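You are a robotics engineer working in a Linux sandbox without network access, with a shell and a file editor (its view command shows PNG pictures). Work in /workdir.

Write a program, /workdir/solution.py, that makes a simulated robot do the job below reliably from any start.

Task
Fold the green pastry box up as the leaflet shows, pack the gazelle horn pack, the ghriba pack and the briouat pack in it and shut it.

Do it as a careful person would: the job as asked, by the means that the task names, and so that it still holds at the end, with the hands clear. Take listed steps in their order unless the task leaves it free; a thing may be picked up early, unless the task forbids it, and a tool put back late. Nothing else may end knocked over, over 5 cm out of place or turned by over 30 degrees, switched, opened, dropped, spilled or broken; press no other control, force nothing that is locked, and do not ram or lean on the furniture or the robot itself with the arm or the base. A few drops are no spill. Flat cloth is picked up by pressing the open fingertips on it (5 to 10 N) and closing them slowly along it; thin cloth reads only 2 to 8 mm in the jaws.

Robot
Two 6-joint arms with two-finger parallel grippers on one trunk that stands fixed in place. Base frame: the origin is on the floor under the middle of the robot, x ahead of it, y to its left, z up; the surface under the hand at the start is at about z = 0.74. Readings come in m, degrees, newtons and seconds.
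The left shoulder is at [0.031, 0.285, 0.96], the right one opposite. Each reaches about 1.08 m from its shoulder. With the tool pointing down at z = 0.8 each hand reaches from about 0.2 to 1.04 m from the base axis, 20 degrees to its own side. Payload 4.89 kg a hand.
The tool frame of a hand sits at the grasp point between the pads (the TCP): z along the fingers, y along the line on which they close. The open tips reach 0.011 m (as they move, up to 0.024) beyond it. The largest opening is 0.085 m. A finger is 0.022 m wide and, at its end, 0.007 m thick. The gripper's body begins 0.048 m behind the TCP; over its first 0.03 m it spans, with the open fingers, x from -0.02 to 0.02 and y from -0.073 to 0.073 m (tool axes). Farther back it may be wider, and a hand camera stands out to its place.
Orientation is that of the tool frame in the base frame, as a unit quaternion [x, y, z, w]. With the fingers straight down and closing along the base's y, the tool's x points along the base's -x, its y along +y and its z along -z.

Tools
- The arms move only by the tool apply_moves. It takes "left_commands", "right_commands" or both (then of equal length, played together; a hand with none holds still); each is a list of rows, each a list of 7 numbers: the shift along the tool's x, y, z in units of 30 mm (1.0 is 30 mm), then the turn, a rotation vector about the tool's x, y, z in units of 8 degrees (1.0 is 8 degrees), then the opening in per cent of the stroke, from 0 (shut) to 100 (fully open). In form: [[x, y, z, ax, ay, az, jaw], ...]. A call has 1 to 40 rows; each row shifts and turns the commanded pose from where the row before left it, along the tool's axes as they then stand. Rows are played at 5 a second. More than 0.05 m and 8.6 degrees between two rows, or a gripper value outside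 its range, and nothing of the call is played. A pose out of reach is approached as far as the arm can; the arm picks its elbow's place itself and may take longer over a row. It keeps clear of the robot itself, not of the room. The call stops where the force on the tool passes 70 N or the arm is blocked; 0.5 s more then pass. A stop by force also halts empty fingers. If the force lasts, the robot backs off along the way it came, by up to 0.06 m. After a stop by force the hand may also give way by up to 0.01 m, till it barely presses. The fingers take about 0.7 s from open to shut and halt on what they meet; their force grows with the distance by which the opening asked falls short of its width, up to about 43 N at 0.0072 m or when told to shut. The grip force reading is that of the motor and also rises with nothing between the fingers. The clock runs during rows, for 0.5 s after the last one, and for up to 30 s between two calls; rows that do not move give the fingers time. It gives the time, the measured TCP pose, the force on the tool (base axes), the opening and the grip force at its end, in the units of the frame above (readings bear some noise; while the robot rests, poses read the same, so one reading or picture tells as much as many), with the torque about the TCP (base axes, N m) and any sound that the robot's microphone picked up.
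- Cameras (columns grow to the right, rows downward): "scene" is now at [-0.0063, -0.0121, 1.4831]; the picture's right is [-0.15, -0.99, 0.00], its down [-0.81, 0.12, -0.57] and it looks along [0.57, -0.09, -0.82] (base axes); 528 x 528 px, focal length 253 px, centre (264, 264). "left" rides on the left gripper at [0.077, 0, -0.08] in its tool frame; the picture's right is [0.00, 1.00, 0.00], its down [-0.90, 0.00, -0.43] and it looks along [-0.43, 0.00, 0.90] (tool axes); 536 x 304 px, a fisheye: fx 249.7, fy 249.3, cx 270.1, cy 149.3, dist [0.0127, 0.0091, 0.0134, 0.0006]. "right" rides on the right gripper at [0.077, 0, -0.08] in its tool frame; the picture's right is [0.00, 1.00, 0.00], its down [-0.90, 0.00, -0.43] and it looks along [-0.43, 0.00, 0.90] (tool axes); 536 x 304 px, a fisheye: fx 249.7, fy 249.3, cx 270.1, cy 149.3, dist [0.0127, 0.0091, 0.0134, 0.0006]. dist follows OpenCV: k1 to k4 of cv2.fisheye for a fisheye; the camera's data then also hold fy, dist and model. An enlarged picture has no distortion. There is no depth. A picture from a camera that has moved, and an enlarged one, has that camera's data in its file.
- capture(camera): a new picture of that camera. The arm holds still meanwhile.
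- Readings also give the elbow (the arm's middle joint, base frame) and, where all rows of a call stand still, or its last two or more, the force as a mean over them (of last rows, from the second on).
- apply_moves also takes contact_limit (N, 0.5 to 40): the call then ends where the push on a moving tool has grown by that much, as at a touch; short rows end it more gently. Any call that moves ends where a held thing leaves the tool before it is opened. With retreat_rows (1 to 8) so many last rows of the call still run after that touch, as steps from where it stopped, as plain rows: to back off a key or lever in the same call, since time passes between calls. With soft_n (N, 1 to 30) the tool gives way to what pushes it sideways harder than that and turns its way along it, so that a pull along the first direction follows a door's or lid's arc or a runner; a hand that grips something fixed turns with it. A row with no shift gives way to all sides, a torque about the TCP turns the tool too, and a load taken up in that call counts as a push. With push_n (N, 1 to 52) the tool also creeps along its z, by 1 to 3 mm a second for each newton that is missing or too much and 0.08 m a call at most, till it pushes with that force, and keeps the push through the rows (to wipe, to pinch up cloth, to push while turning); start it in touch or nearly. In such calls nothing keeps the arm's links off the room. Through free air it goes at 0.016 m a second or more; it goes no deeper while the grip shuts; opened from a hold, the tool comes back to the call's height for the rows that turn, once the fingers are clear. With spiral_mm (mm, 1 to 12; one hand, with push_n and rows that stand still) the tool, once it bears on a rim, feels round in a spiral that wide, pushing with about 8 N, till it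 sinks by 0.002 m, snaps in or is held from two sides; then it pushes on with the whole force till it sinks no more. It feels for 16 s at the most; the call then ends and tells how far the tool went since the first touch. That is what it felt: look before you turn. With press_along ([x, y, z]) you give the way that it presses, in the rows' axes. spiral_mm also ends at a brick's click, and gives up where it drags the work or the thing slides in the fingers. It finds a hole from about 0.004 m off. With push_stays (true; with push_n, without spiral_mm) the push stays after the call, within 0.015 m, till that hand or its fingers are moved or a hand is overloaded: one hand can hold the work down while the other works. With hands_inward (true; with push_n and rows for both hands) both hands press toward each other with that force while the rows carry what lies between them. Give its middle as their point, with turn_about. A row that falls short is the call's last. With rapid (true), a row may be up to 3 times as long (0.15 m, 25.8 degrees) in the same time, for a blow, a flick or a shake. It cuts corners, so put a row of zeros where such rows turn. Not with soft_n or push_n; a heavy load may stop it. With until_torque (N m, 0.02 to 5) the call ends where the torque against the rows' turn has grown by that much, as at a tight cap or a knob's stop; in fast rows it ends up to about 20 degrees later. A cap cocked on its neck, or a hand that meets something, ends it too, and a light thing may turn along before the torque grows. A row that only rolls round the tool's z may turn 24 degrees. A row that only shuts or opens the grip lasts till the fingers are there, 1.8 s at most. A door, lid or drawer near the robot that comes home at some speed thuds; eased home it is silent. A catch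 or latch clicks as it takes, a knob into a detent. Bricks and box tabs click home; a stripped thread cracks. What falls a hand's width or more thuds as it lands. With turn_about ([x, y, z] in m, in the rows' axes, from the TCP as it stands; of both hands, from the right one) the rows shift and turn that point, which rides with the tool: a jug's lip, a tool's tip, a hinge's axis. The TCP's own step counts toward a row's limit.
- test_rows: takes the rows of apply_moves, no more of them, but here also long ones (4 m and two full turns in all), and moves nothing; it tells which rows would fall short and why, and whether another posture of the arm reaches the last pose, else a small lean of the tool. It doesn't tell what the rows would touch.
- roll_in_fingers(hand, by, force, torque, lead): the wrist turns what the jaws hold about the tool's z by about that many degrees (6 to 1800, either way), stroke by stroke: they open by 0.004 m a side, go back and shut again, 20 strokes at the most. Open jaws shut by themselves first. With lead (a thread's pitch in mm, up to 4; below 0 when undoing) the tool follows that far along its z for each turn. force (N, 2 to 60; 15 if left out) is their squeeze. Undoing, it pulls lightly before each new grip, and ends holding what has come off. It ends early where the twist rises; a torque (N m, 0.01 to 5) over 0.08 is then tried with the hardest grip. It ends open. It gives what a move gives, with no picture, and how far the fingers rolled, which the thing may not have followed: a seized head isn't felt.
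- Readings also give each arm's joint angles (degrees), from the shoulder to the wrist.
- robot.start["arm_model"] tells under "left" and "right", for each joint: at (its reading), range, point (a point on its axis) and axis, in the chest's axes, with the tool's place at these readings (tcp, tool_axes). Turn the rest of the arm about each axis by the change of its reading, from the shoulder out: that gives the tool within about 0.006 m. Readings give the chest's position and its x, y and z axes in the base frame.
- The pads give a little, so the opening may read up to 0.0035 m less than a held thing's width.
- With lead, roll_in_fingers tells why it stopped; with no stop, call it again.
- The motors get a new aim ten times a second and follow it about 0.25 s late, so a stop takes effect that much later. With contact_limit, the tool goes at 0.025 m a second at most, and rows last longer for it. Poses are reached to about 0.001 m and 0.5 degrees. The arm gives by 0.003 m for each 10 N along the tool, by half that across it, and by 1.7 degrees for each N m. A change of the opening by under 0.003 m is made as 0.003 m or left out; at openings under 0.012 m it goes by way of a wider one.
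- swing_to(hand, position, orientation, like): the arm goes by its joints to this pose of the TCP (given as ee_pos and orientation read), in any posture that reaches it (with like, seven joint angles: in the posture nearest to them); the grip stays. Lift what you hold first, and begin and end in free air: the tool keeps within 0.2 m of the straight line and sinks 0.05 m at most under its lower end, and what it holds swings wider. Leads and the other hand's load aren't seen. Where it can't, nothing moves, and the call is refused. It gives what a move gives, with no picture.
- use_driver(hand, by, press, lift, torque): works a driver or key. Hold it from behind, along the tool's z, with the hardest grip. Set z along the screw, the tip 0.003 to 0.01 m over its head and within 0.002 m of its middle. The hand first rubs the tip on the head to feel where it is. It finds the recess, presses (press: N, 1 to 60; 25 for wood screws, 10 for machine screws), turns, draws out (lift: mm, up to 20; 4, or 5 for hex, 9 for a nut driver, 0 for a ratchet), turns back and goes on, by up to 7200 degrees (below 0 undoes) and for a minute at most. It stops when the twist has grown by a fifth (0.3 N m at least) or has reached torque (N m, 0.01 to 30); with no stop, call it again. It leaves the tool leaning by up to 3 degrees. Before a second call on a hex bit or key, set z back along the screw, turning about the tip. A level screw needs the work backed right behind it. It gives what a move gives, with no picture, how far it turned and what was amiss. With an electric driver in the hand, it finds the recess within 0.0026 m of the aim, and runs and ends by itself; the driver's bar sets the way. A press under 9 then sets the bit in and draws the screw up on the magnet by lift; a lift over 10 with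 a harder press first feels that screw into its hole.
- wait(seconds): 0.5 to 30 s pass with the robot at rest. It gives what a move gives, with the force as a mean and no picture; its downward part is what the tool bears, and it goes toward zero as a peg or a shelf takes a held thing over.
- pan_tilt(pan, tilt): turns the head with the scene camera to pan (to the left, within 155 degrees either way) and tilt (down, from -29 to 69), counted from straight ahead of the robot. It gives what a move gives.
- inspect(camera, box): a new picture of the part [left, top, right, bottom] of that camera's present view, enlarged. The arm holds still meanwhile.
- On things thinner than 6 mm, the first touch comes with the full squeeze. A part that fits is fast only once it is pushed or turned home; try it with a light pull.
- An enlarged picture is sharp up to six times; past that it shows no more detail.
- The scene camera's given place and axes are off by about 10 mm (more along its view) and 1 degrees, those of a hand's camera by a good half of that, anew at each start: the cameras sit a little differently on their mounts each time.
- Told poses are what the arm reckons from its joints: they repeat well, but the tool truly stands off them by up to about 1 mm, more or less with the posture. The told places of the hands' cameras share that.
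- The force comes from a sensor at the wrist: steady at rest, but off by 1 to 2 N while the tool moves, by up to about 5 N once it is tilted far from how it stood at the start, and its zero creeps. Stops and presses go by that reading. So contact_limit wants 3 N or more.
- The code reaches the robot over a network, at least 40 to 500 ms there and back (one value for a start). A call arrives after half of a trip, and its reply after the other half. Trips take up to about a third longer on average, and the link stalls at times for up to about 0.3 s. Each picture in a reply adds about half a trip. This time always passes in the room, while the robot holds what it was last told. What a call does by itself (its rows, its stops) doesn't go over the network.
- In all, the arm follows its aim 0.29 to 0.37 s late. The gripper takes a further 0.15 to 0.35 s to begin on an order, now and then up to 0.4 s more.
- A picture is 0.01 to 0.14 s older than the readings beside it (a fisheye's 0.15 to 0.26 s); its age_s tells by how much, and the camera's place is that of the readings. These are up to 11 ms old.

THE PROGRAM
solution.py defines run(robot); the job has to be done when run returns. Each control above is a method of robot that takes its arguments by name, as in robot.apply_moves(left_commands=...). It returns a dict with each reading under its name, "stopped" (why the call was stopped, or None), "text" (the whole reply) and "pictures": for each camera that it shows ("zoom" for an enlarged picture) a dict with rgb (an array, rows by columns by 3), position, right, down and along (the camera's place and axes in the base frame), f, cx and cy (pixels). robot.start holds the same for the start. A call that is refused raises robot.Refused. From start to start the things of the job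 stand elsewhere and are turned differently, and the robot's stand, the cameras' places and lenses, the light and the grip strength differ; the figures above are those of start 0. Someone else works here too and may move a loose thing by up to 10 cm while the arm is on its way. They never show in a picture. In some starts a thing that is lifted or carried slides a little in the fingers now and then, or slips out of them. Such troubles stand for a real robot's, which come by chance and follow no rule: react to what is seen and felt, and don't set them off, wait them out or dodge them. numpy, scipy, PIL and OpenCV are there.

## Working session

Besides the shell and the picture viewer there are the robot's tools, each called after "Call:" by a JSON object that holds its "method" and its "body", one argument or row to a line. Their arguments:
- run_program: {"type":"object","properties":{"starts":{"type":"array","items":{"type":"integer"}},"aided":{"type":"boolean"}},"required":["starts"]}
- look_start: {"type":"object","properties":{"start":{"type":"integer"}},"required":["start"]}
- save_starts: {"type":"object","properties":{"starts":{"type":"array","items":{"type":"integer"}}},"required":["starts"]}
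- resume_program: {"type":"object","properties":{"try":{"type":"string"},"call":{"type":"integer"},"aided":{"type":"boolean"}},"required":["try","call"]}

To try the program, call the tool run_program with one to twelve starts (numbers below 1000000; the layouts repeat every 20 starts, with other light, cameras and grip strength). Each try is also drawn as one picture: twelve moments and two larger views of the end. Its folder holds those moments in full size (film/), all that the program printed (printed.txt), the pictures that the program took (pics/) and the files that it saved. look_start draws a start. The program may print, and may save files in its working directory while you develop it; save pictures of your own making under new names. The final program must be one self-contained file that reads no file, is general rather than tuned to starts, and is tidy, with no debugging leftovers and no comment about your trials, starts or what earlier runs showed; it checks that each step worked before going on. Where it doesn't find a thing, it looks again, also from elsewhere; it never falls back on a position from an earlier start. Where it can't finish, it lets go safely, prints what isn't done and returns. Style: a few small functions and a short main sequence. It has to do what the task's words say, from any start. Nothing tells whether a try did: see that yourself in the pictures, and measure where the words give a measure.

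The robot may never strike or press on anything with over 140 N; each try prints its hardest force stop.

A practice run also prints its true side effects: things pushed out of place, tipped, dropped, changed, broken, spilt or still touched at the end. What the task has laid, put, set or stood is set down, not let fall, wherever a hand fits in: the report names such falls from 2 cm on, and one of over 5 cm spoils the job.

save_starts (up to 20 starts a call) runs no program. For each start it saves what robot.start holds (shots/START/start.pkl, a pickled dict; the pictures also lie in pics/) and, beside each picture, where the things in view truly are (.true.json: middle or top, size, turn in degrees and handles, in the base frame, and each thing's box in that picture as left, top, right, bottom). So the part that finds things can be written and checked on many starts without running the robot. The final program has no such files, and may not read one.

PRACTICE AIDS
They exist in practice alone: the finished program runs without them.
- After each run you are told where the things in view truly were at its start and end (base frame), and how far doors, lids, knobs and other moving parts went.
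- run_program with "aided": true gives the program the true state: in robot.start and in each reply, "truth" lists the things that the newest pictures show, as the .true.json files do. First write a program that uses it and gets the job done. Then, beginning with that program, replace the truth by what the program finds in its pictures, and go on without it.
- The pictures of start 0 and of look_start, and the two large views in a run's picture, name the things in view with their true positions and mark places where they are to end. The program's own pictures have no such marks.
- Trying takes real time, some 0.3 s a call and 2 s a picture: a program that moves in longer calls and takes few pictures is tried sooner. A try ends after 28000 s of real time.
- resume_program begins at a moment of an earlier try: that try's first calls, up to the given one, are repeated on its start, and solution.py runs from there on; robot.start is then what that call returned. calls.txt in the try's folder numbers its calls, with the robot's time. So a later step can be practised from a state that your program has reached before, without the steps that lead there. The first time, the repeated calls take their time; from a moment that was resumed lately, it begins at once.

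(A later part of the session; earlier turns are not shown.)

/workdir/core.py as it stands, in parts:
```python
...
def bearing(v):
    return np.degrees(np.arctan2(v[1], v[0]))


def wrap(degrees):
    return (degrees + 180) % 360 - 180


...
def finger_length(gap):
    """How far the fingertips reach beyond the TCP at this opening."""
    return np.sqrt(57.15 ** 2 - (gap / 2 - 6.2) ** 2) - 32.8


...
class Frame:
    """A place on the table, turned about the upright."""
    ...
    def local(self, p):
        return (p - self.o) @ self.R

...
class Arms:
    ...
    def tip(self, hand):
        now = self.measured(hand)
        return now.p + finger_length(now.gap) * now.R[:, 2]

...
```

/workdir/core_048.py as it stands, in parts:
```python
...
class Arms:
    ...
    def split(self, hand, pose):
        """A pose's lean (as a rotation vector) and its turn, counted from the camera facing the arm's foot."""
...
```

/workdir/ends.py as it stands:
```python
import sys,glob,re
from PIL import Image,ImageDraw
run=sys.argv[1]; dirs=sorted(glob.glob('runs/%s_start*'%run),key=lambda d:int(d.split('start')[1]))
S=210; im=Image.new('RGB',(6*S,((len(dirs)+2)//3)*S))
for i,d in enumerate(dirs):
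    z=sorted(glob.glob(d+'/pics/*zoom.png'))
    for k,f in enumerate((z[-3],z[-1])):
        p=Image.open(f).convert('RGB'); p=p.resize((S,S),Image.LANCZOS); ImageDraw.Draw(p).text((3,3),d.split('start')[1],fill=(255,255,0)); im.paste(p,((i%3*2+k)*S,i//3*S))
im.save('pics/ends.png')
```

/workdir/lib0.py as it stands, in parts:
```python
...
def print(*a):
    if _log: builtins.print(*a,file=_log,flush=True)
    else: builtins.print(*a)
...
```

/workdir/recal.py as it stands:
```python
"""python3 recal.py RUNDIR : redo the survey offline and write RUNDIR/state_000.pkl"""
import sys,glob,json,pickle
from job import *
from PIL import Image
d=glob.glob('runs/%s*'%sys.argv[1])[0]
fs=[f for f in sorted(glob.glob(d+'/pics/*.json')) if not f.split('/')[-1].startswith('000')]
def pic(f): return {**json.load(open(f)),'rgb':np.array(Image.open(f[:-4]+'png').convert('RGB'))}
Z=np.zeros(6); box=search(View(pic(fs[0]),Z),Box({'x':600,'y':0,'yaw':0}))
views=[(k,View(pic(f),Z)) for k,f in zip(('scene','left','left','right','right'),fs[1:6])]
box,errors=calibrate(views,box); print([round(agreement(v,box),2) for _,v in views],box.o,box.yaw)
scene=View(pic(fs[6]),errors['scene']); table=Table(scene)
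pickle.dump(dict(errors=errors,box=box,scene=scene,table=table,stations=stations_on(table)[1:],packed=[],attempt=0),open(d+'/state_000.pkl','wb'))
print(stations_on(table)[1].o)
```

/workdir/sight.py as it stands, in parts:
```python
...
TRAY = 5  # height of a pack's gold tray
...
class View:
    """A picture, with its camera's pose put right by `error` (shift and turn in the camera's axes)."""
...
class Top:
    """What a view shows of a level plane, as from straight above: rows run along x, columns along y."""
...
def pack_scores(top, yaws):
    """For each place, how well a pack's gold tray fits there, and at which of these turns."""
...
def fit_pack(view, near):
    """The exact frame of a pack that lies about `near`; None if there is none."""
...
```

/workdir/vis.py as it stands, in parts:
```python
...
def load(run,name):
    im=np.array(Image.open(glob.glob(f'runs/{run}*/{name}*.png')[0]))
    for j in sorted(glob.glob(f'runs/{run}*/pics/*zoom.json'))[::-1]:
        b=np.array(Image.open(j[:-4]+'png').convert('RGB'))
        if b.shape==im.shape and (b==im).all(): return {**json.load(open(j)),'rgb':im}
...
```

Call:
{"method": "run_program", "body": {
  "starts": [86,87,88,89,91,93,94,95,96,97,98,99]
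}}

```text
start 86: the program ran to its end; ended at 1215 s after 489 calls; force stops 0; side effects: none; picture: runs/080_start86/film.png
truly, at the start (base frame, m): green pastry box middle [0.626, 0.1, 0.741], turned -145.0 degrees; gazelle horn pack middle [0.518, -0.272, 0.749], turned -50.0 degrees; green pastry box inside top [0.629, 0.097, 0.743], turned -145.0 degrees; ghriba pack middle [0.647, 0.391, 0.749], turned -100.0 degrees; briouat pack middle [0.632, -0.345, 0.749], turned 177.0 degrees; green pastry box front wall middle [0.578, 0.171, 0.741], turned to 0.0 degrees (shut 90.0, open 0.0); green pastry box left front ear middle [0.678, 0.238, 0.741], turned to -0.0 degrees (shut 90.0, open 0.0); green pastry box right front ear middle [0.479, 0.101, 0.741], turned to -0.0 degrees (shut 90.0, open 0.0); green pastry box right lid wing middle [0.636, -0.101, 0.741], turned to 0.0 degrees (shut 90.0, open 0.0); green pastry box right back ear middle [0.575, -0.038, 0.741], turned to 0.0 degrees (shut 90.0, open 0.0); green pastry box right inner wall middle [0.475, -0.004, 0.741], turned to 0.0 degrees (shut 90.0, open 0.0); green pastry box right wall top middle [0.499, 0.012, 0.741], turned to 0.0 degrees (shut 90.0, open 0.0); green pastry box left outer wall middle [0.729, 0.171, 0.741], turned to -0.0 degrees (shut 90.0, open 0.0); green pastry box right outer wall middle [0.524, 0.029, 0.741], turned to -0.0 degrees (shut 90.0, open 0.0); green pastry box left wall top middle [0.754, 0.188, 0.741], turned to 0.0 degrees (shut 90.0, open 0.0); green pastry box left inner wall middle [0.778, 0.205, 0.741], turned to 0.0 degrees (shut 90.0, open 0.0)
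truly, at the end (base frame, m): green pastry box middle [0.588, 0.004, 0.741], turned -88.0 degrees; ghriba pack middle [0.586, 0.059, 0.752], turned -87.0 degrees
truly, parts that move: green pastry box front wall turns from 90 (shut) to 0 (open) degrees: 0 at the start, 0 to 147.2 on the way, 89.4 at the end; green pastry box left front ear turns from 90 (shut) to 0 (open) degrees: -0 at the start, -30.1 to 146.7 on the way, 89.5 at the end; green pastry box right front ear turns from 90 (shut) to 0 (open) degrees: -0 at the start, -30.1 to 144.7 on the way, 89.5 at the end; green pastry box right lid wing turns from 90 (shut) to 0 (open) degrees: 0 at the start, 0 to 149.8 on the way, 89.5 at the end; green pastry box right back ear turns from 90 (shut) to 0 (open) degrees: 0 at the start, -23.9 to 147.3 on the way, 89.5 at the end; green pastry box right inner wall turns from 90 (shut) to 0 (open) degrees: 0 at the start, 0 to 108.6 on the way, 87 at the end; green pastry box right wall top turns from 90 (shut) to 0 (open) degrees: 0 at the start, -0.6 to 98.4 on the way, 92.2 at the end; green pastry box left outer wall turns from 90 (shut) to 0 (open) degrees: -0 at the start, -0.1 to 90.4 on the way, 89.5 at the end
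packing the ghriba pack: the pack has moved
The box is folded, packed and shut.

start 87: the program ran to its end; ended at 1148 s after 491 calls; force stops 0; side effects: none; picture: runs/080_start87/film.png
truly, at the start (base frame, m): green pastry box middle [0.57, -0.119, 0.741], turned -53.0 degrees; gazelle horn pack middle [0.609, -0.407, 0.749], turned 102.0 degrees; green pastry box inside top [0.573, -0.116, 0.743], turned -53.0 degrees; ghriba pack middle [0.564, 0.251, 0.749], turned 178.0 degrees; briouat pack middle [0.794, -0.334, 0.749], turned 154.0 degrees; green pastry box left lid wing middle [0.641, 0.07, 0.741], turned to 0.0 degrees (shut 90.0, open 0.0); green pastry box left back ear middle [0.563, 0.029, 0.741], turned to 0.0 degrees (shut 90.0, open 0.0); green pastry box left inner wall middle [0.458, 0.028, 0.741], turned to 0.0 degrees (shut 90.0, open 0.0); green pastry box left wall top middle [0.476, 0.004, 0.741], turned to 0.0 degrees (shut 90.0, open 0.0); green pastry box right front ear middle [0.577, -0.266, 0.741], turned to -0.0 degrees (shut 90.0, open 0.0); green pastry box left outer wall middle [0.494, -0.019, 0.741], turned to -0.0 degrees (shut 90.0, open 0.0); green pastry box lid middle [0.705, -0.016, 0.741], turned to -0.0 degrees (shut 90.0, open 0.0); green pastry box tuck flap middle [0.768, 0.033, 0.741], turned to -0.0 degrees (shut 90.0, open 0.0); green pastry box back wall middle [0.638, -0.067, 0.741], turned to -0.0 degrees (shut 90.0, open 0.0); green pastry box front wall middle [0.502, -0.17, 0.741], turned to 0.0 degrees (shut 90.0, open 0.0); green pastry box right outer wall middle [0.646, -0.218, 0.741], turned to -0.0 degrees (shut 90.0, open 0.0)
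truly, at the end (base frame, m): green pastry box middle [0.585, -0.001, 0.741], turned -91.0 degrees; ghriba pack middle [0.589, 0.057, 0.752], turned -91.0 degrees
truly, parts that move: green pastry box left lid wing turns from 90 (shut) to 0 (open) degrees: 0 at the start, 0 to 149.1 on the way, 89.1 at the end; green pastry box left back ear turns from 90 (shut) to 0 (open) degrees: 0 at the start, -27.8 to 147.7 on the way, 89.5 at the end; green pastry box left inner wall turns from 90 (shut) to 0 (open) degrees: 0 at the start, 0 to 107.7 on the way, 85.9 at the end; green pastry box left wall top turns from 90 (shut) to 0 (open) degrees: 0 at the start, -1 to 98.9 on the way, 93.3 at the end; green pastry box right front ear turns from 90 (shut) to 0 (open) degrees: -0 at the start, -30.4 to 143.9 on the way, 89.5 at the end; green pastry box left outer wall turns from 90 (shut) to 0 (open) degrees: -0 at the start, -0.1 to 90.2 on the way, 89.5 at the end; green pastry box lid turns from 90 (shut) to 0 (open) degrees: -0 at the start, -0.2 to 91.1 on the way, 91.1 at the end; green pastry box tuck flap turns from 90 (shut) to 0 (open) degrees: -0 at the start, -0 to 117 on the way, 88.4 at the end
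moving a pack aside: the pack has moved
moving a pack aside: stopped in row 13 (left hand): the held thing left the tool; the commanded pose is now the measured one
packing the briouat pack: stopped in row 9 (right hand): the held thing left the tool; the commanded pose is now the measured one
The box is folded, packed and shut.

start 88: the program ran to its end; ended at 1119 s after 474 calls; force stops 0; side effects: none; picture: runs/080_start88/film.png
truly, at the start (base frame, m): green pastry box middle [0.633, -0.066, 0.741], turned 4.0 degrees; gazelle horn pack middle [0.583, -0.269, 0.749], turned 110.0 degrees; green pastry box inside top [0.633, -0.062, 0.743], turned 4.0 degrees; ghriba pack middle [0.46, 0.311, 0.749], turned 177.0 degrees; briouat pack middle [0.775, -0.253, 0.749], turned -153.0 degrees; green pastry box lid middle [0.622, 0.103, 0.741], turned to -0.0 degrees (shut 90.0, open 0.0); green pastry box tuck flap middle [0.617, 0.184, 0.741], turned to -0.0 degrees (shut 90.0, open 0.0); green pastry box left lid wing middle [0.516, 0.098, 0.741], turned to 0.0 degrees (shut 90.0, open 0.0); green pastry box back wall middle [0.628, 0.02, 0.741], turned to -0.0 degrees (shut 90.0, open 0.0); green pastry box right lid wing middle [0.728, 0.112, 0.741], turned to 0.0 degrees (shut 90.0, open 0.0); green pastry box left back ear middle [0.507, 0.011, 0.741], turned to 0.0 degrees (shut 90.0, open 0.0); green pastry box right back ear middle [0.748, 0.026, 0.741], turned to 0.0 degrees (shut 90.0, open 0.0); green pastry box left outer wall middle [0.508, -0.074, 0.741], turned to -0.0 degrees (shut 90.0, open 0.0); green pastry box left wall top middle [0.479, -0.075, 0.741], turned to 0.0 degrees (shut 90.0, open 0.0); green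 pastry box right outer wall middle [0.758, -0.058, 0.741], turned to -0.0 degrees (shut 90.0, open 0.0); green pastry box left inner wall middle [0.449, -0.077, 0.741], turned to 0.0 degrees (shut 90.0, open 0.0)
truly, at the end (base frame, m): green pastry box middle [0.581, -0.001, 0.741], turned -88.0 degrees; ghriba pack middle [0.581, 0.054, 0.752], turned -89.0 degrees
truly, parts that move: green pastry box lid turns from 90 (shut) to 0 (open) degrees: -0 at the start, -0.3 to 91.5 on the way, 91.4 at the end; green pastry box tuck flap turns from 90 (shut) to 0 (open) degrees: -0 at the start, -0 to 117.6 on the way, 88.1 at the end; green pastry box left lid wing turns from 90 (shut) to 0 (open) degrees: 0 at the start, 0 to 152.2 on the way, 91 at the end; green pastry box back wall turns from 90 (shut) to 0 (open) degrees: -0 at the start, -0 to 147.5 on the way, 90.9 at the end; green pastry box right lid wing turns from 90 (shut) to 0 (open) degrees: 0 at the start, 0 to 148.2 on the way, 88.8 at the end; green pastry box left back ear turns from 90 (shut) to 0 (open) degrees: 0 at the start, -27.8 to 147.5 on the way, 89.5 at the end; green pastry box right back ear turns from 90 (shut) to 0 (open) degrees: 0 at the start, -27.8 to 145.3 on the way, 89.5 at the end; green pastry box left outer wall turns from 90 (shut) to 0 (open) degrees: -0 at the start, -0.1 to 90.3 on the way, 89.5 at the end
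The box is folded, packed and shut.

start 89: the program ran to its end; ended at 1058 s after 453 calls; force stops 0; side effects: none; picture: runs/080_start89/film.png
truly, at the start (base frame, m): green pastry box middle [0.458, 0.016, 0.741], turned -60.0 degrees; gazelle horn pack middle [0.669, -0.187, 0.749], turned -135.0 degrees; green pastry box inside top [0.461, 0.018, 0.743], turned -60.0 degrees; ghriba pack middle [0.635, 0.306, 0.749], turned 140.0 degrees; briouat pack middle [0.678, -0.364, 0.749], turned 3.0 degrees; green pastry box left lid wing middle [0.552, 0.194, 0.741], turned to 0.0 degrees (shut 90.0, open 0.0); green pastry box left back ear middle [0.47, 0.162, 0.741], turned to 0.0 degrees (shut 90.0, open 0.0); green pastry box tuck flap middle [0.673, 0.142, 0.741], turned to -0.0 degrees (shut 90.0, open 0.0); green pastry box lid middle [0.604, 0.101, 0.741], turned to -0.0 degrees (shut 90.0, open 0.0); green pastry box right inner wall middle [0.551, -0.143, 0.741], turned to 0.0 degrees (shut 90.0, open 0.0); green pastry box back wall middle [0.532, 0.059, 0.741], turned to -0.0 degrees (shut 90.0, open 0.0); green pastry box right wall top middle [0.536, -0.118, 0.741], turned to 0.0 degrees (shut 90.0, open 0.0); green pastry box left wall top middle [0.38, 0.149, 0.741], turned to 0.0 degrees (shut 90.0, open 0.0); green pastry box left outer wall middle [0.395, 0.123, 0.741], turned to -0.0 degrees (shut 90.0, open 0.0); green pastry box left inner wall middle [0.365, 0.175, 0.741], turned to 0.0 degrees (shut 90.0, open 0.0); green pastry box right outer wall middle [0.521, -0.092, 0.741], turned to -0.0 degrees (shut 90.0, open 0.0)
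truly, at the end (base frame, m): green pastry box middle [0.538, -0.003, 0.741], turned -91.0 degrees; ghriba pack middle [0.54, 0.052, 0.752], turned 89.0 degrees; green pastry box right wall top middle [0.536, -0.098, 0.794], turned to 92.2 degrees (shut 90.0, open 0.0)
truly, parts that move: green pastry box left lid wing turns from 90 (shut) to 0 (open) degrees: 0 at the start, 0 to 149.4 on the way, 89.2 at the end; green pastry box left back ear turns from 90 (shut) to 0 (open) degrees: 0 at the start, -23.3 to 148.2 on the way, 89.8 at the end; green pastry box tuck flap turns from 90 (shut) to 0 (open) degrees: -0 at the start, -0 to 113.9 on the way, 88.3 at the end; green pastry box lid turns from 90 (shut) to 0 (open) degrees: -0 at the start, -0.4 to 91.2 on the way, 91.2 at the end; green pastry box right inner wall turns from 90 (shut) to 0 (open) degrees: 0 at the start, 0 to 105.1 on the way, 87 at the end; green pastry box back wall turns from 90 (shut) to 0 (open) degrees: -0 at the start, -0 to 145.9 on the way, 91.1 at the end; green pastry box right wall top turns from 90 (shut) to 0 (open) degrees: 0 at the start, -0.5 to 98.3 on the way, 92.2 at the end; green pastry box left wall top turns from 90 (shut) to 0 (open) degrees: 0 at the start, -1.3 to 99.2 on the way, 92.7 at the end
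The box is folded, packed and shut.

start 91: the program ran to its end; ended at 1060 s after 446 calls; force stops 0; side effects: none; picture: runs/080_start91/film.png
truly, at the start (base frame, m): green pastry box middle [0.641, -0.132, 0.741], turned 1.0 degrees; gazelle horn pack middle [0.745, -0.351, 0.749], turned 60.0 degrees; green pastry box inside top [0.641, -0.128, 0.743], turned 1.0 degrees; ghriba pack middle [0.478, 0.183, 0.749], turned -21.0 degrees; briouat pack middle [0.628, -0.412, 0.749], turned -22.0 degrees; green pastry box left lid wing middle [0.533, 0.038, 0.741], turned to 0.0 degrees (shut 90.0, open 0.0); green pastry box tuck flap middle [0.638, 0.118, 0.741], turned to -0.0 degrees (shut 90.0, open 0.0); green pastry box lid middle [0.639, 0.038, 0.741], turned to -0.0 degrees (shut 90.0, open 0.0); green pastry box left back ear middle [0.519, -0.049, 0.741], turned to 0.0 degrees (shut 90.0, open 0.0); green pastry box back wall middle [0.64, -0.046, 0.741], turned to -0.0 degrees (shut 90.0, open 0.0); green pastry box right lid wing middle [0.745, 0.04, 0.741], turned to 0.0 degrees (shut 90.0, open 0.0); green pastry box left front ear middle [0.521, -0.217, 0.741], turned to -0.0 degrees (shut 90.0, open 0.0); green pastry box front wall middle [0.642, -0.217, 0.741], turned to 0.0 degrees (shut 90.0, open 0.0); green pastry box left outer wall middle [0.516, -0.133, 0.741], turned to -0.0 degrees (shut 90.0, open 0.0); green pastry box left wall top middle [0.486, -0.133, 0.741], turned to 0.0 degrees (shut 90.0, open 0.0); green pastry box left inner wall middle [0.457, -0.134, 0.741], turned to 0.0 degrees (shut 90.0, open 0.0)
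truly, at the end (base frame, m): green pastry box middle [0.582, -0.001, 0.741], turned -89.0 degrees; ghriba pack middle [0.581, 0.053, 0.752], turned 92.0 degrees
truly, parts that move: green pastry box left lid wing turns from 90 (shut) to 0 (open) degrees: 0 at the start, 0 to 150 on the way, 89.6 at the end; green pastry box tuck flap turns from 90 (shut) to 0 (open) degrees: -0 at the start, -0 to 116.4 on the way, 88.3 at the end; green pastry box lid turns from 90 (shut) to 0 (open) degrees: -0 at the start, -0.3 to 91.2 on the way, 91.2 at the end; green pastry box left back ear turns from 90 (shut) to 0 (open) degrees: 0 at the start, -27.8 to 147 on the way, 89.5 at the end; green pastry box back wall turns from 90 (shut) to 0 (open) degrees: -0 at the start, -0 to 147.6 on the way, 91.1 at the end; green pastry box right lid wing turns from 90 (shut) to 0 (open) degrees: 0 at the start, 0 to 153.9 on the way, 92 at the end; green pastry box left front ear turns from 90 (shut) to 0 (open) degrees: -0 at the start, -26.2 to 148.3 on the way, 89.5 at the end; green pastry box front wall turns from 90 (shut) to 0 (open) degrees: 0 at the start, 0 to 145.5 on the way, 89.3 at the end
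The box is folded, packed and shut.

start 93: the program ran to its end; ended at 1023 s after 433 calls; force stops 0; side effects: none; picture: runs/080_start93/film.png
truly, at the start (base frame, m): green pastry box middle [0.507, -0.073, 0.741], turned -70.0 degrees; gazelle horn pack middle [0.467, -0.406, 0.749], turned 89.0 degrees; green pastry box inside top [0.511, -0.072, 0.743], turned -70.0 degrees; ghriba pack middle [0.648, 0.233, 0.749], turned -16.0 degrees; briouat pack middle [0.699, -0.434, 0.749], turned -89.0 degrees; green pastry box left back ear middle [0.545, 0.069, 0.741], turned to 0.0 degrees (shut 90.0, open 0.0); green pastry box left lid wing middle [0.631, 0.086, 0.741], turned to 0.0 degrees (shut 90.0, open 0.0); green pastry box left wall top middle [0.454, 0.073, 0.741], turned to 0.0 degrees (shut 90.0, open 0.0); green pastry box left inner wall middle [0.444, 0.1, 0.741], turned to 0.0 degrees (shut 90.0, open 0.0); green pastry box left outer wall middle [0.464, 0.044, 0.741], turned to -0.0 degrees (shut 90.0, open 0.0); green pastry box back wall middle [0.587, -0.044, 0.741], turned to -0.0 degrees (shut 90.0, open 0.0); green pastry box lid middle [0.666, -0.015, 0.741], turned to -0.0 degrees (shut 90.0, open 0.0); green pastry box left front ear middle [0.386, 0.012, 0.741], turned to -0.0 degrees (shut 90.0, open 0.0); green pastry box tuck flap middle [0.742, 0.013, 0.741], turned to -0.0 degrees (shut 90.0, open 0.0); green pastry box right inner wall middle [0.57, -0.246, 0.741], turned to 0.0 degrees (shut 90.0, open 0.0); green pastry box front wall middle [0.427, -0.102, 0.741], turned to 0.0 degrees (shut 90.0, open 0.0)
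truly, at the end (base frame, m): green pastry box middle [0.581, -0.002, 0.741], turned -89.0 degrees; ghriba pack middle [0.581, 0.055, 0.752], turned 91.0 degrees
truly, parts that move: green pastry box left back ear turns from 90 (shut) to 0 (open) degrees: 0 at the start, -24.6 to 147.3 on the way, 89.5 at the end; green pastry box left lid wing turns from 90 (shut) to 0 (open) degrees: 0 at the start, 0 to 152.5 on the way, 91.1 at the end; green pastry box left wall top turns from 90 (shut) to 0 (open) degrees: 0 at the start, -1.3 to 99.2 on the way, 93.5 at the end; green pastry box left inner wall turns from 90 (shut) to 0 (open) degrees: 0 at the start, 0 to 108 on the way, 85.8 at the end; green pastry box left outer wall turns from 90 (shut) to 0 (open) degrees: -0 at the start, -0.1 to 90.5 on the way, 89.5 at the end; green pastry box back wall turns from 90 (shut) to 0 (open) degrees: -0 at the start, -0 to 146.3 on the way, 91 at the end; green pastry box lid turns from 90 (shut) to 0 (open) degrees: -0 at the start, -0.3 to 91.3 on the way, 91.3 at the end; green pastry box left front ear turns from 90 (shut) to 0 (open) degrees: -0 at the start, -27.9 to 148.5 on the way, 89.5 at the end
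The box is folded, packed and shut.

start 94: the program ran to its end; ended at 1143 s after 472 calls; force stops 0; side effects: none; picture: runs/080_start94/film.png
truly, at the start (base frame, m): green pastry box middle [0.564, -0.066, 0.741], turned -82.0 degrees; gazelle horn pack middle [0.638, -0.323, 0.749], turned -79.0 degrees; green pastry box inside top [0.568, -0.065, 0.743], turned -82.0 degrees; ghriba pack middle [0.762, 0.244, 0.749], turned 23.0 degrees; briouat pack middle [0.682, -0.42, 0.749], turned -130.0 degrees; green pastry box left inner wall middle [0.538, 0.117, 0.741], turned to 0.0 degrees (shut 90.0, open 0.0); green pastry box left wall top middle [0.542, 0.088, 0.741], turned to 0.0 degrees (shut 90.0, open 0.0); green pastry box left outer wall middle [0.546, 0.058, 0.741], turned to -0.0 degrees (shut 90.0, open 0.0); green pastry box left back ear middle [0.63, 0.066, 0.741], turned to 0.0 degrees (shut 90.0, open 0.0); green pastry box left front ear middle [0.464, 0.042, 0.741], turned to -0.0 degrees (shut 90.0, open 0.0); green pastry box left lid wing middle [0.718, 0.063, 0.741], turned to 0.0 degrees (shut 90.0, open 0.0); green pastry box back wall middle [0.649, -0.054, 0.741], turned to -0.0 degrees (shut 90.0, open 0.0); green pastry box front wall middle [0.479, -0.078, 0.741], turned to 0.0 degrees (shut 90.0, open 0.0); green pastry box right inner wall middle [0.59, -0.248, 0.741], turned to 0.0 degrees (shut 90.0, open 0.0); green pastry box lid middle [0.732, -0.042, 0.741], turned to -0.0 degrees (shut 90.0, open 0.0); green pastry box right wall top middle [0.585, -0.219, 0.741], turned to 0.0 degrees (shut 90.0, open 0.0)
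truly, at the end (base frame, m): green pastry box middle [0.581, -0.002, 0.741], turned -89.0 degrees; gazelle horn pack middle [0.585, -0.059, 0.752], turned -89.0 degrees; ghriba pack middle [0.584, 0.051, 0.752], turned 91.0 degrees
truly, parts that move: green pastry box left inner wall turns from 90 (shut) to 0 (open) degrees: 0 at the start, 0 to 108.3 on the way, 86.5 at the end; green pastry box left wall top turns from 90 (shut) to 0 (open) degrees: 0 at the start, -1 to 99 on the way, 92.7 at the end; green pastry box left outer wall turns from 90 (shut) to 0 (open) degrees: -0 at the start, -0.1 to 90.4 on the way, 89.5 at the end; green pastry box left back ear turns from 90 (shut) to 0 (open) degrees: 0 at the start, -23.7 to 146.9 on the way, 89.5 at the end; green pastry box left front ear turns from 90 (shut) to 0 (open) degrees: -0 at the start, -27.9 to 148 on the way, 89.5 at the end; green pastry box left lid wing turns from 90 (shut) to 0 (open) degrees: 0 at the start, 0 to 151.4 on the way, 90.5 at the end; green pastry box back wall turns from 90 (shut) to 0 (open) degrees: -0 at the start, -0 to 146 on the way, 91 at the end; green pastry box front wall turns from 90 (shut) to 0 (open) degrees: 0 at the start, 0 to 146.4 on the way, 89.5 at the end
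packing the ghriba pack: stopped in row 7 (left hand): the held thing left the tool; the commanded pose is now the measured one
The box is folded, packed and shut.

start 95: the program ran to its end; ended at 1061 s after 464 calls; force stops 0; side effects: none; picture: runs/080_start95/film.png
truly, at the start (base frame, m): green pastry box middle [0.711, -0.026, 0.741], turned -98.0 degrees; gazelle horn pack middle [0.567, -0.368, 0.749], turned 65.0 degrees; green pastry box inside top [0.715, -0.027, 0.743], turned -98.0 degrees; ghriba pack middle [0.659, 0.276, 0.749], turned -98.0 degrees; briouat pack middle [0.744, -0.317, 0.749], turned 69.0 degrees; green pastry box right inner wall middle [0.687, -0.209, 0.741], turned to 0.0 degrees (shut 90.0, open 0.0); green pastry box left inner wall middle [0.735, 0.156, 0.741], turned to 0.0 degrees (shut 90.0, open 0.0); green pastry box right wall top middle [0.691, -0.18, 0.741], turned to 0.0 degrees (shut 90.0, open 0.0); green pastry box left front ear middle [0.644, 0.105, 0.741], turned to -0.0 degrees (shut 90.0, open 0.0); green pastry box left wall top middle [0.732, 0.127, 0.741], turned to 0.0 degrees (shut 90.0, open 0.0); green pastry box right outer wall middle [0.695, -0.15, 0.741], turned to -0.0 degrees (shut 90.0, open 0.0); green pastry box left outer wall middle [0.728, 0.098, 0.741], turned to -0.0 degrees (shut 90.0, open 0.0); green pastry box right back ear middle [0.779, -0.157, 0.741], turned to 0.0 degrees (shut 90.0, open 0.0); green pastry box right front ear middle [0.612, -0.135, 0.741], turned to -0.0 degrees (shut 90.0, open 0.0); green pastry box left back ear middle [0.811, 0.083, 0.741], turned to 0.0 degrees (shut 90.0, open 0.0); green pastry box right lid wing middle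 [0.867, -0.154, 0.741], turned to 0.0 degrees (shut 90.0, open 0.0)
truly, at the end (base frame, m): green pastry box middle [0.61, 0.0, 0.741], turned -89.0 degrees; ghriba pack middle [0.613, 0.054, 0.752], turned -89.0 degrees
truly, parts that move: green pastry box right inner wall turns from 90 (shut) to 0 (open) degrees: 0 at the start, 0 to 109 on the way, 86.9 at the end; green pastry box left inner wall turns from 90 (shut) to 0 (open) degrees: 0 at the start, 0 to 104.7 on the way, 86.7 at the end; green pastry box right wall top turns from 90 (shut) to 0 (open) degrees: 0 at the start, -0.5 to 97.9 on the way, 92.3 at the end; green pastry box left front ear turns from 90 (shut) to 0 (open) degrees: -0 at the start, -27.9 to 144.5 on the way, 89.5 at the end; green pastry box left wall top turns from 90 (shut) to 0 (open) degrees: 0 at the start, -0.9 to 99.2 on the way, 92.5 at the end; green pastry box right outer wall turns from 90 (shut) to 0 (open) degrees: -0 at the start, -0 to 90.4 on the way, 89.5 at the end; green pastry box left outer wall turns from 90 (shut) to 0 (open) degrees: -0 at the start, -0 to 90.5 on the way, 89.5 at the end; green pastry box right back ear turns from 90 (shut) to 0 (open) degrees: 0 at the start, -24 to 147 on the way, 89.5 at the end
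packing the gazelle horn pack: the fingers came down on something
The box is folded, packed and shut.

start 96: the program ran to its end; ended at 1184 s after 486 calls; force stops 0; side effects: none; picture: runs/080_start96/film.png
truly, at the start (base frame, m): green pastry box middle [0.576, 0.003, 0.741], turned -132.0 degrees; gazelle horn pack middle [0.538, -0.276, 0.749], turned -67.0 degrees; green pastry box inside top [0.579, 0.001, 0.743], turned -132.0 degrees; ghriba pack middle [0.666, 0.283, 0.749], turned 175.0 degrees; briouat pack middle [0.635, -0.439, 0.749], turned -78.0 degrees; green pastry box right lid wing middle [0.631, -0.191, 0.741], turned to 0.0 degrees (shut 90.0, open 0.0); green pastry box right back ear middle [0.557, -0.143, 0.741], turned to 0.0 degrees (shut 90.0, open 0.0); green pastry box left front ear middle [0.596, 0.149, 0.741], turned to -0.0 degrees (shut 90.0, open 0.0); green pastry box right inner wall middle [0.452, -0.133, 0.741], turned to 0.0 degrees (shut 90.0, open 0.0); green pastry box lid middle [0.701, -0.111, 0.741], turned to -0.0 degrees (shut 90.0, open 0.0); green pastry box front wall middle [0.513, 0.061, 0.741], turned to 0.0 degrees (shut 90.0, open 0.0); green pastry box right wall top middle [0.472, -0.111, 0.741], turned to 0.0 degrees (shut 90.0, open 0.0); green pastry box tuck flap middle [0.76, -0.165, 0.741], turned to -0.0 degrees (shut 90.0, open 0.0); green pastry box right outer wall middle [0.492, -0.089, 0.741], turned to -0.0 degrees (shut 90.0, open 0.0); green pastry box left outer wall middle [0.661, 0.096, 0.741], turned to -0.0 degrees (shut 90.0, open 0.0); green pastry box back wall middle [0.639, -0.055, 0.741], turned to -0.0 degrees (shut 90.0, open 0.0)
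truly, at the end (base frame, m): green pastry box middle [0.587, -0.003, 0.741], turned -90.0 degrees; ghriba pack middle [0.587, 0.05, 0.752], turned -89.0 degrees
truly, parts that move: green pastry box right lid wing turns from 90 (shut) to 0 (open) degrees: 0 at the start, 0 to 147.7 on the way, 88.8 at the end; green pastry box right back ear turns from 90 (shut) to 0 (open) degrees: 0 at the start, -27.8 to 146.5 on the way, 89.5 at the end; green pastry box left front ear turns from 90 (shut) to 0 (open) degrees: -0 at the start, -27.9 to 148.3 on the way, 89.5 at the end; green pastry box right inner wall turns from 90 (shut) to 0 (open) degrees: 0 at the start, 0 to 107.3 on the way, 86.9 at the end; green pastry box lid turns from 90 (shut) to 0 (open) degrees: -0 at the start, -0.4 to 91.1 on the way, 91.1 at the end; green pastry box front wall turns from 90 (shut) to 0 (open) degrees: 0 at the start, 0 to 146.7 on the way, 89.3 at the end; green pastry box right wall top turns from 90 (shut) to 0 (open) degrees: 0 at the start, -0.4 to 98.5 on the way, 92.3 at the end; green pastry box tuck flap turns from 90 (shut) to 0 (open) degrees: -0 at the start, -0 to 111.3 on the way, 88.4 at the end
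moving a pack aside: stopped in row 3 (left hand): the held thing left the tool; the commanded pose is now the measured one
The box is folded, packed and shut.

start 97: the program ran to its end; ended at 1140 s after 440 calls; force stops 0; side effects: none; picture: runs/080_start97/film.png
truly, at the start (base frame, m): green pastry box middle [0.667, -0.085, 0.741], turned -64.0 degrees; gazelle horn pack middle [0.653, -0.36, 0.749], turned -85.0 degrees; green pastry box inside top [0.671, -0.083, 0.743], turned -64.0 degrees; ghriba pack middle [0.602, 0.198, 0.749], turned -177.0 degrees; briouat pack middle [0.815, -0.369, 0.749], turned 107.0 degrees; green pastry box right front ear middle [0.643, -0.23, 0.741], turned to -0.0 degrees (shut 90.0, open 0.0); green pastry box left inner wall middle [0.588, 0.081, 0.741], turned to 0.0 degrees (shut 90.0, open 0.0); green pastry box left wall top middle [0.6, 0.055, 0.741], turned to 0.0 degrees (shut 90.0, open 0.0); green pastry box left outer wall middle [0.613, 0.028, 0.741], turned to -0.0 degrees (shut 90.0, open 0.0); green pastry box right inner wall middle [0.747, -0.251, 0.741], turned to 0.0 degrees (shut 90.0, open 0.0); green pastry box right wall top middle [0.734, -0.225, 0.741], turned to 0.0 degrees (shut 90.0, open 0.0); green pastry box left front ear middle [0.539, -0.012, 0.741], turned to -0.0 degrees (shut 90.0, open 0.0); green pastry box right outer wall middle [0.721, -0.198, 0.741], turned to -0.0 degrees (shut 90.0, open 0.0); green pastry box left back ear middle [0.691, 0.061, 0.741], turned to 0.0 degrees (shut 90.0, open 0.0); green pastry box front wall middle [0.59, -0.122, 0.741], turned to 0.0 degrees (shut 90.0, open 0.0); green pastry box left lid wing middle [0.776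, 0.085, 0.741], turned to 0.0 degrees (shut 90.0, open 0.0)
truly, at the end (base frame, m): green pastry box middle [0.602, 0.001, 0.741], turned -89.0 degrees; ghriba pack middle [0.602, 0.056, 0.752], turned -89.0 degrees
truly, parts that move: green pastry box right front ear turns from 90 (shut) to 0 (open) degrees: -0 at the start, -27.9 to 144.5 on the way, 89.5 at the end; green pastry box left inner wall turns from 90 (shut) to 0 (open) degrees: 0 at the start, 0 to 98.7 on the way, 85.2 at the end; green pastry box left wall top turns from 90 (shut) to 0 (open) degrees: 0 at the start, -0.9 to 99.2 on the way, 94.1 at the end; green pastry box left outer wall turns from 90 (shut) to 0 (open) degrees: -0 at the start, -0.1 to 90.3 on the way, 89.5 at the end; green pastry box right inner wall turns from 90 (shut) to 0 (open) degrees: 0 at the start, 0 to 108.2 on the way, 86.8 at the end; green pastry box right wall top turns from 90 (shut) to 0 (open) degrees: 0 at the start, -0.5 to 98.4 on the way, 92.4 at the end; green pastry box left front ear turns from 90 (shut) to 0 (open) degrees: -0 at the start, -27.9 to 145.9 on the way, 89.5 at the end; green pastry box right outer wall turns from 90 (shut) to 0 (open) degrees: -0 at the start, -0.1 to 90.5 on the way, 89.5 at the end
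packing the ghriba pack: the fingers came down on something
The box is folded, packed and shut.

start 98: the program ran to its end; ended at 963 s after 427 calls; force stops 0; side effects: none; picture: runs/080_start98/film.png
truly, at the start (base frame, m): green pastry box middle [0.596, -0.073, 0.741], turned -87.0 degrees; gazelle horn pack middle [0.672, -0.339, 0.749], turned -107.0 degrees; green pastry box inside top [0.6, -0.073, 0.743], turned -87.0 degrees; ghriba pack middle [0.608, 0.231, 0.749], turned -75.0 degrees; briouat pack middle [0.824, -0.279, 0.749], turned 44.0 degrees; green pastry box right inner wall middle [0.606, -0.257, 0.741], turned to 0.0 degrees (shut 90.0, open 0.0); green pastry box right wall top middle [0.604, -0.228, 0.741], turned to 0.0 degrees (shut 90.0, open 0.0); green pastry box right front ear middle [0.518, -0.198, 0.741], turned to -0.0 degrees (shut 90.0, open 0.0); green pastry box left inner wall middle [0.585, 0.111, 0.741], turned to 0.0 degrees (shut 90.0, open 0.0); green pastry box left wall top middle [0.587, 0.082, 0.741], turned to 0.0 degrees (shut 90.0, open 0.0); green pastry box right outer wall middle [0.603, -0.198, 0.741], turned to -0.0 degrees (shut 90.0, open 0.0); green pastry box left outer wall middle [0.588, 0.052, 0.741], turned to -0.0 degrees (shut 90.0, open 0.0); green pastry box left back ear middle [0.673, 0.053, 0.741], turned to 0.0 degrees (shut 90.0, open 0.0); green pastry box left front ear middle [0.505, 0.043, 0.741], turned to -0.0 degrees (shut 90.0, open 0.0); green pastry box right back ear middle [0.686, -0.189, 0.741], turned to 0.0 degrees (shut 90.0, open 0.0); green pastry box left lid wing middle [0.76, 0.043, 0.741], turned to 0.0 degrees (shut 90.0, open 0.0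)
truly, at the end (base frame, m): green pastry box middle [0.561, 0.0, 0.741], turned -88.0 degrees; ghriba pack middle [0.561, 0.056, 0.752], turned -87.0 degrees
truly, parts that move: green pastry box right inner wall turns from 90 (shut) to 0 (open) degrees: 0 at the start, 0 to 107.7 on the way, 86.1 at the end; green pastry box right wall top turns from 90 (shut) to 0 (open) degrees: 0 at the start, -0.4 to 98.4 on the way, 93.1 at the end; green pastry box right front ear turns from 90 (shut) to 0 (open) degrees: -0 at the start, -29.8 to 143.3 on the way, 89.5 at the end; green pastry box left inner wall turns from 90 (shut) to 0 (open) degrees: 0 at the start, 0 to 109.5 on the way, 86.6 at the end; green pastry box left wall top turns from 90 (shut) to 0 (open) degrees: 0 at the start, -1 to 98.9 on the way, 92.6 at the end; green pastry box right outer wall turns from 90 (shut) to 0 (open) degrees: -0 at the start, -0 to 89.9 on the way, 89.5 at the end; green pastry box left outer wall turns from 90 (shut) to 0 (open) degrees: -0 at the start, -0.1 to 90.3 on the way, 89.5 at the end; green pastry box left back ear turns from 90 (shut) to 0 (open) degrees: 0 at the start, -26.1 to 148 on the way, 89.5 at the end
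The box is folded, packed and shut.

start 99: the program ran to its end; ended at 1056 s after 453 calls; force stops 0; side effects: none; picture: runs/080_start99/film.png
truly, at the start (base frame, m): green pastry box middle [0.537, 0.107, 0.741], turned -59.0 degrees; gazelle horn pack middle [0.451, -0.197, 0.749], turned -158.0 degrees; green pastry box inside top [0.541, 0.109, 0.743], turned -59.0 degrees; ghriba pack middle [0.397, 0.362, 0.749], turned 174.0 degrees; briouat pack middle [0.554, -0.156, 0.749], turned 176.0 degrees; green pastry box right inner wall middle [0.633, -0.05, 0.741], turned to 0.0 degrees (shut 90.0, open 0.0); green pastry box right front ear middle [0.529, -0.04, 0.741], turned to -0.0 degrees (shut 90.0, open 0.0); green pastry box right wall top middle [0.618, -0.025, 0.741], turned to 0.0 degrees (shut 90.0, open 0.0); green pastry box right outer wall middle [0.603, 0.001, 0.741], turned to -0.0 degrees (shut 90.0, open 0.0); green pastry box left lid wing middle [0.628, 0.287, 0.741], turned to 0.0 degrees (shut 90.0, open 0.0); green pastry box tuck flap middle [0.751, 0.237, 0.741], turned to -0.0 degrees (shut 90.0, open 0.0); green pastry box right back ear middle [0.672, 0.048, 0.741], turned to 0.0 degrees (shut 90.0, open 0.0); green pastry box left back ear middle [0.546, 0.254, 0.741], turned to 0.0 degrees (shut 90.0, open 0.0); green pastry box lid middle [0.682, 0.196, 0.741], turned to -0.0 degrees (shut 90.0, open 0.0); green pastry box front wall middle [0.465, 0.063, 0.741], turned to 0.0 degrees (shut 90.0, open 0.0); green pastry box back wall middle [0.611, 0.152, 0.741], turned to -0.0 degrees (shut 90.0, open 0.0)
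truly, at the end (base frame, m): green pastry box middle [0.508, 0.002, 0.741], turned -88.0 degrees; ghriba pack middle [0.508, 0.06, 0.752], turned 92.0 degrees; green pastry box left wall top middle [0.505, 0.097, 0.794], turned to 92.7 degrees (shut 90.0, open 0.0); green pastry box right wall top middle [0.51, -0.093, 0.794], turned to 93.1 degrees (shut 90.0, open 0.0); green pastry box left outer wall middle [0.505, 0.101, 0.768], turned to 89.5 degrees (shut 90.0, open 0.0)
truly, parts that move: green pastry box right inner wall turns from 90 (shut) to 0 (open) degrees: 0 at the start, 0 to 107.2 on the way, 86.2 at the end; green pastry box right front ear turns from 90 (shut) to 0 (open) degrees: -0 at the start, -27.1 to 146.1 on the way, 89.5 at the end; green pastry box right wall top turns from 90 (shut) to 0 (open) degrees: 0 at the start, -0.5 to 98.1 on the way, 93.1 at the end; green pastry box right outer wall turns from 90 (shut) to 0 (open) degrees: -0 at the start, -0 to 90.4 on the way, 89.5 at the end; green pastry box left lid wing turns from 90 (shut) to 0 (open) degrees: 0 at the start, 0 to 152 on the way, 90.8 at the end; green pastry box tuck flap turns from 90 (shut) to 0 (open) degrees: -0 at the start, -0 to 110.4 on the way, 88.2 at the end; green pastry box right back ear turns from 90 (shut) to 0 (open) degrees: 0 at the start, -21.5 to 146.8 on the way, 89.5 at the end; green pastry box left back ear turns from 90 (shut) to 0 (open) degrees: 0 at the start, -21.5 to 147.4 on the way, 89.5 at the end
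The box is folded, packed and shut.
```

```bash
cd /workdir
python3 ends.py 080; cat packmoves.py | head -30; for s in 95 97; do ls runs/080_start$s/pics | grep -E "(left|right).png" | tr '\n' ' '; echo; done
```

```text
import re,sys,glob,numpy as np
for d in sorted(glob.glob('runs/%s_start*'%sys.argv[1])):
    last={}; out=[]; what='start'
    for l in open(d+'/log.txt'):
        if ' @ ' in l: what=l.split(' @')[0][:9]
        if l.startswith("  >") and ":" in l: out.append('['+l.split(':')[1][1:22]+']')
        if l.startswith('   packs'):
            now={k:np.array([int(x),int(y)]) for k,x,y in re.findall(r'(\w+)\((-?\d+),(-?\d+)\)',l)}
            for k in now:
                if k in last and np.linalg.norm(now[k]-last[k])>3: out.append('%s:%s%s'%(what,k,tuple(int(v) for v in now[k]-last[k])))
            last.update(now)
    print(d.split('_')[1],*out)
000_left.png 000_right.png 011_left.png 016_left.png 024_right.png 029_right.png 047_left.png 071_right.png 396_right.png 413_right.png 439_left.png 476_right.png 
000_left.png 000_right.png 012_left.png 017_left.png 023_right.png 028_right.png 047_left.png 372_right.png 399_left.png 417_left.png 453_right.png 
```

View /workdir/pics/ends.png

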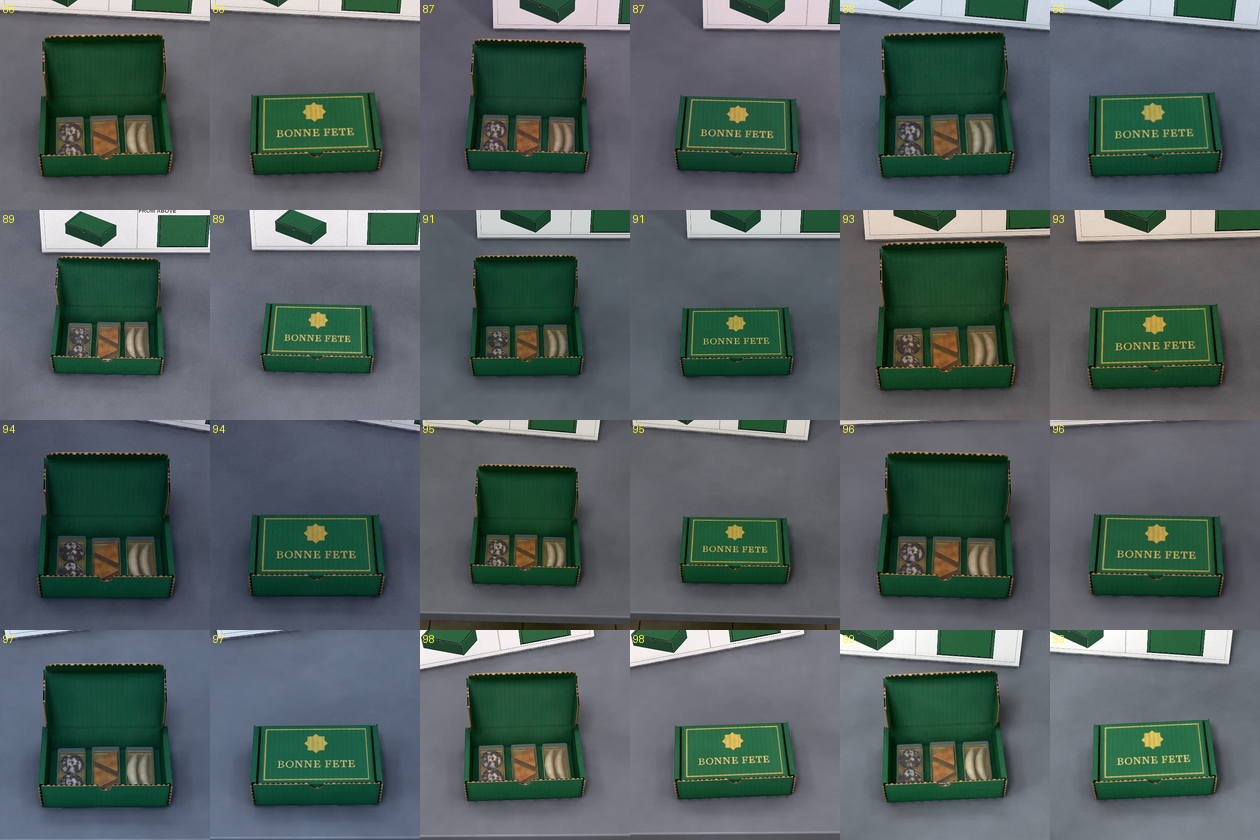

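```bash
cd /workdir && python3 recal.py 080_start95 && python3 recal.py 080_start97 && python3 recal.py 078_start81 && python3 recal.py 072_start67 && python3 recal.py 072_start68 && cat > t_pick.py <<'E'
import sys,glob,json,pickle
from job import *
from PIL import Image
def pic(f): return {**json.load(open(f[:-3]+'json')),'rgb':np.array(Image.open(f).convert('RGB'))}
ims=[]
for run in sys.argv[1:]:
    d='runs/'+run; st=pickle.load(open(d+'/state_000.pkl','rb')); print(run)
    fs=sorted(glob.glob(d+'/pics/*left.png')+glob.glob(d+'/pics/*right.png'))[6:]
    for f in fs:
        hand=f.split('_')[-1][:-4]; p=pic(f); v=View(p,st['errors'][hand])
        ax=np.column_stack([p[k] for k in('right','down','along')]); R=ax@np.array([[0,1,0],[-.902,0,-.431],[-.431,0,.902]])
        tcp=np.array(p['position'])*1000-R@(77,0,-80); tip=tcp+finger_length(85)*R[:,2]; near=Frame(*tip[:2],bearing(R[:,0]))
        pk=fit_pack(v,near)
        top=Top(v,near.o,(400,400),2,TRAY); sc,yw=pack_scores(top,np.arange(0,180,4)); at=np.unravel_index(sc.argmax(),sc.shape)
        s='none' 
        if pk: 
            t2=Top(v,pk.o,(180,180),1,TRAY); s='%s %.0f s%.2f'%(near.local(pk.o)[:2].round(),wrap(2*(pk.yaw-near.yaw))/2,pack_scores(t2,[pk.yaw])[0][90,90])
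        print(' ',f.split('/')[-1],near.o[:2].round(),'fit',s,'| best',near.local(top.points[at])[:2].round(),round(wrap(2*(yw[at]-near.yaw))/2),'%.2f'%sc.max())
E
python3 t_pick.py 080_start95 080_start97 078_start81 072_start67 072_start68
```

```text
[np.float64(1.0), np.float64(0.98), np.float64(0.93), np.float64(1.0), np.float64(0.96)] [711.61264657 -26.51568005 740.        ] -97.51648938206745
[598.   0. 740.]
[np.float64(1.0), np.float64(1.0), np.float64(0.99), np.float64(0.93), np.float64(0.93)] [667.42539783 -84.48855189 740.        ] -64.37407806604831
[598.   0. 740.]
[np.float64(1.0), np.float64(0.9), np.float64(0.9), np.float64(1.0), np.float64(0.99)] [534.7393595  150.67024929 740.        ] -120.13459864006865
[552.   0. 740.]
[np.float64(1.0), np.float64(0.88), np.float64(0.94), np.float64(0.9), np.float64(0.96)] [ 570.65033381 -117.97961263  740.        ] -52.77678850231913
[580.   0. 740.]
[np.float64(1.0), np.float64(0.9), np.float64(0.86), np.float64(0.97), np.float64(0.99)] [630.91064836 -65.61259261 740.        ] 3.394025486792097
[580.   0. 740.]
080_start95
  047_left.png [660. 276.] fit [0. 0.] 0 s0.93 | best [0. 0.] 0 0.93
  071_right.png [ 745. -318.] fit [-1.  1.] 0 s0.91 | best [0. 0.] 1 0.90
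  396_right.png [ 567. -369.] fit [-2.  0.] 0 s0.92 | best [0. 0.] 1 0.91
  413_right.png [ 596. -441.] fit [1. 1.] 0 s0.91 | best [0. 0.] 0 0.91
  439_left.png [717. 358.] fit [-1. -1.] 0 s0.92 | best [ 0. -2.] 1 0.90
  476_right.png [ 754. -354.] fit [-0. -1.] 2 s0.91 | best [-0. -2.] 0 0.90
080_start97
  047_left.png [602. 198.] fit [-2.  0.] 0 s0.90 | best [-2.  0.] -1 0.90
  372_right.png [ 653. -359.] fit [-1.  0.] 0 s0.92 | best [0. 0.] -1 0.91
  399_left.png [718. 360.] fit [-0.  1.] 0 s0.91 | best [0. 0.] 0 0.90
  417_left.png [719. 413.] fit [-1.  0.] 0 s0.90 | best [-2.  0.] 0 0.90
  453_right.png [ 817. -369.] fit [ 1. -0.] 3 s0.91 | best [ 2. -1.] 5 0.89
078_start81
  049_right.png [ 491. -308.] fit [-2. -0.] 0 s0.92 | best [-2. -0.] -2 0.91
  074_right.png [ 539. -117.] fit [0. 0.] 0 s0.93 | best [0. 0.] -1 0.92
  434_right.png [ 617. -352.] fit [-4.  0.] 0 s0.92 | best [-3. -0.] -1 0.91
  455_right.png [ 617. -260.] fit [-2.  1.] 0 s0.92 | best [-2.  1.] -2 0.91
  484_left.png [451. 400.] fit [-2. -2.] 0 s0.91 | best [-3. -2.] -1 0.91
  524_right.png [ 493. -350.] fit [-2.  1.] 1 s0.91 | best [-4.  1.] 1 0.91
072_start67
  049_left.png [566. 252.] fit [-2.  2.] 1 s0.91 | best [-2.  2.] 1 0.91
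  067_left.png [562. 336.] fit [-2.  2.] 0 s0.92 | best [-2.  2.] -1 0.92
  392_right.png [ 612. -407.] fit [0. 0.] 0 s0.93 | best [0. 0.] 1 0.93
  418_left.png [563. 444.] fit [-1. -4.] 0 s0.91 | best [-1. -4.] 2 0.90
  455_right.png [ 793. -334.] fit [-2.  2.] -2 s0.90 | best [-1.  2.] -1 0.89
072_start68
  049_left.png [460. 312.] fit [-3.  1.] 1 s0.92 | best [-4. -0.] 2 0.90
  075_right.png [ 581. -269.] fit [-1.  1.] 1 s0.93 | best [-2.  1.] 1 0.92
  094_right.png [ 772. -253.] fit [-1. -2.] -1 s0.90 | best [-1. -2.] -2 0.90
  416_right.png [ 559. -337.] fit [-2.  2.] 1 s0.92 | best [-1.  3.] 0 0.91
  442_left.png [453. 400.] fit [-2. -1.] 0 s0.92 | best [-2. -0.] -2 0.90
  482_right.png [ 795. -260.] fit [-2.  0.] 2 s0.92 | best [-2.  0.] 0 0.91
```

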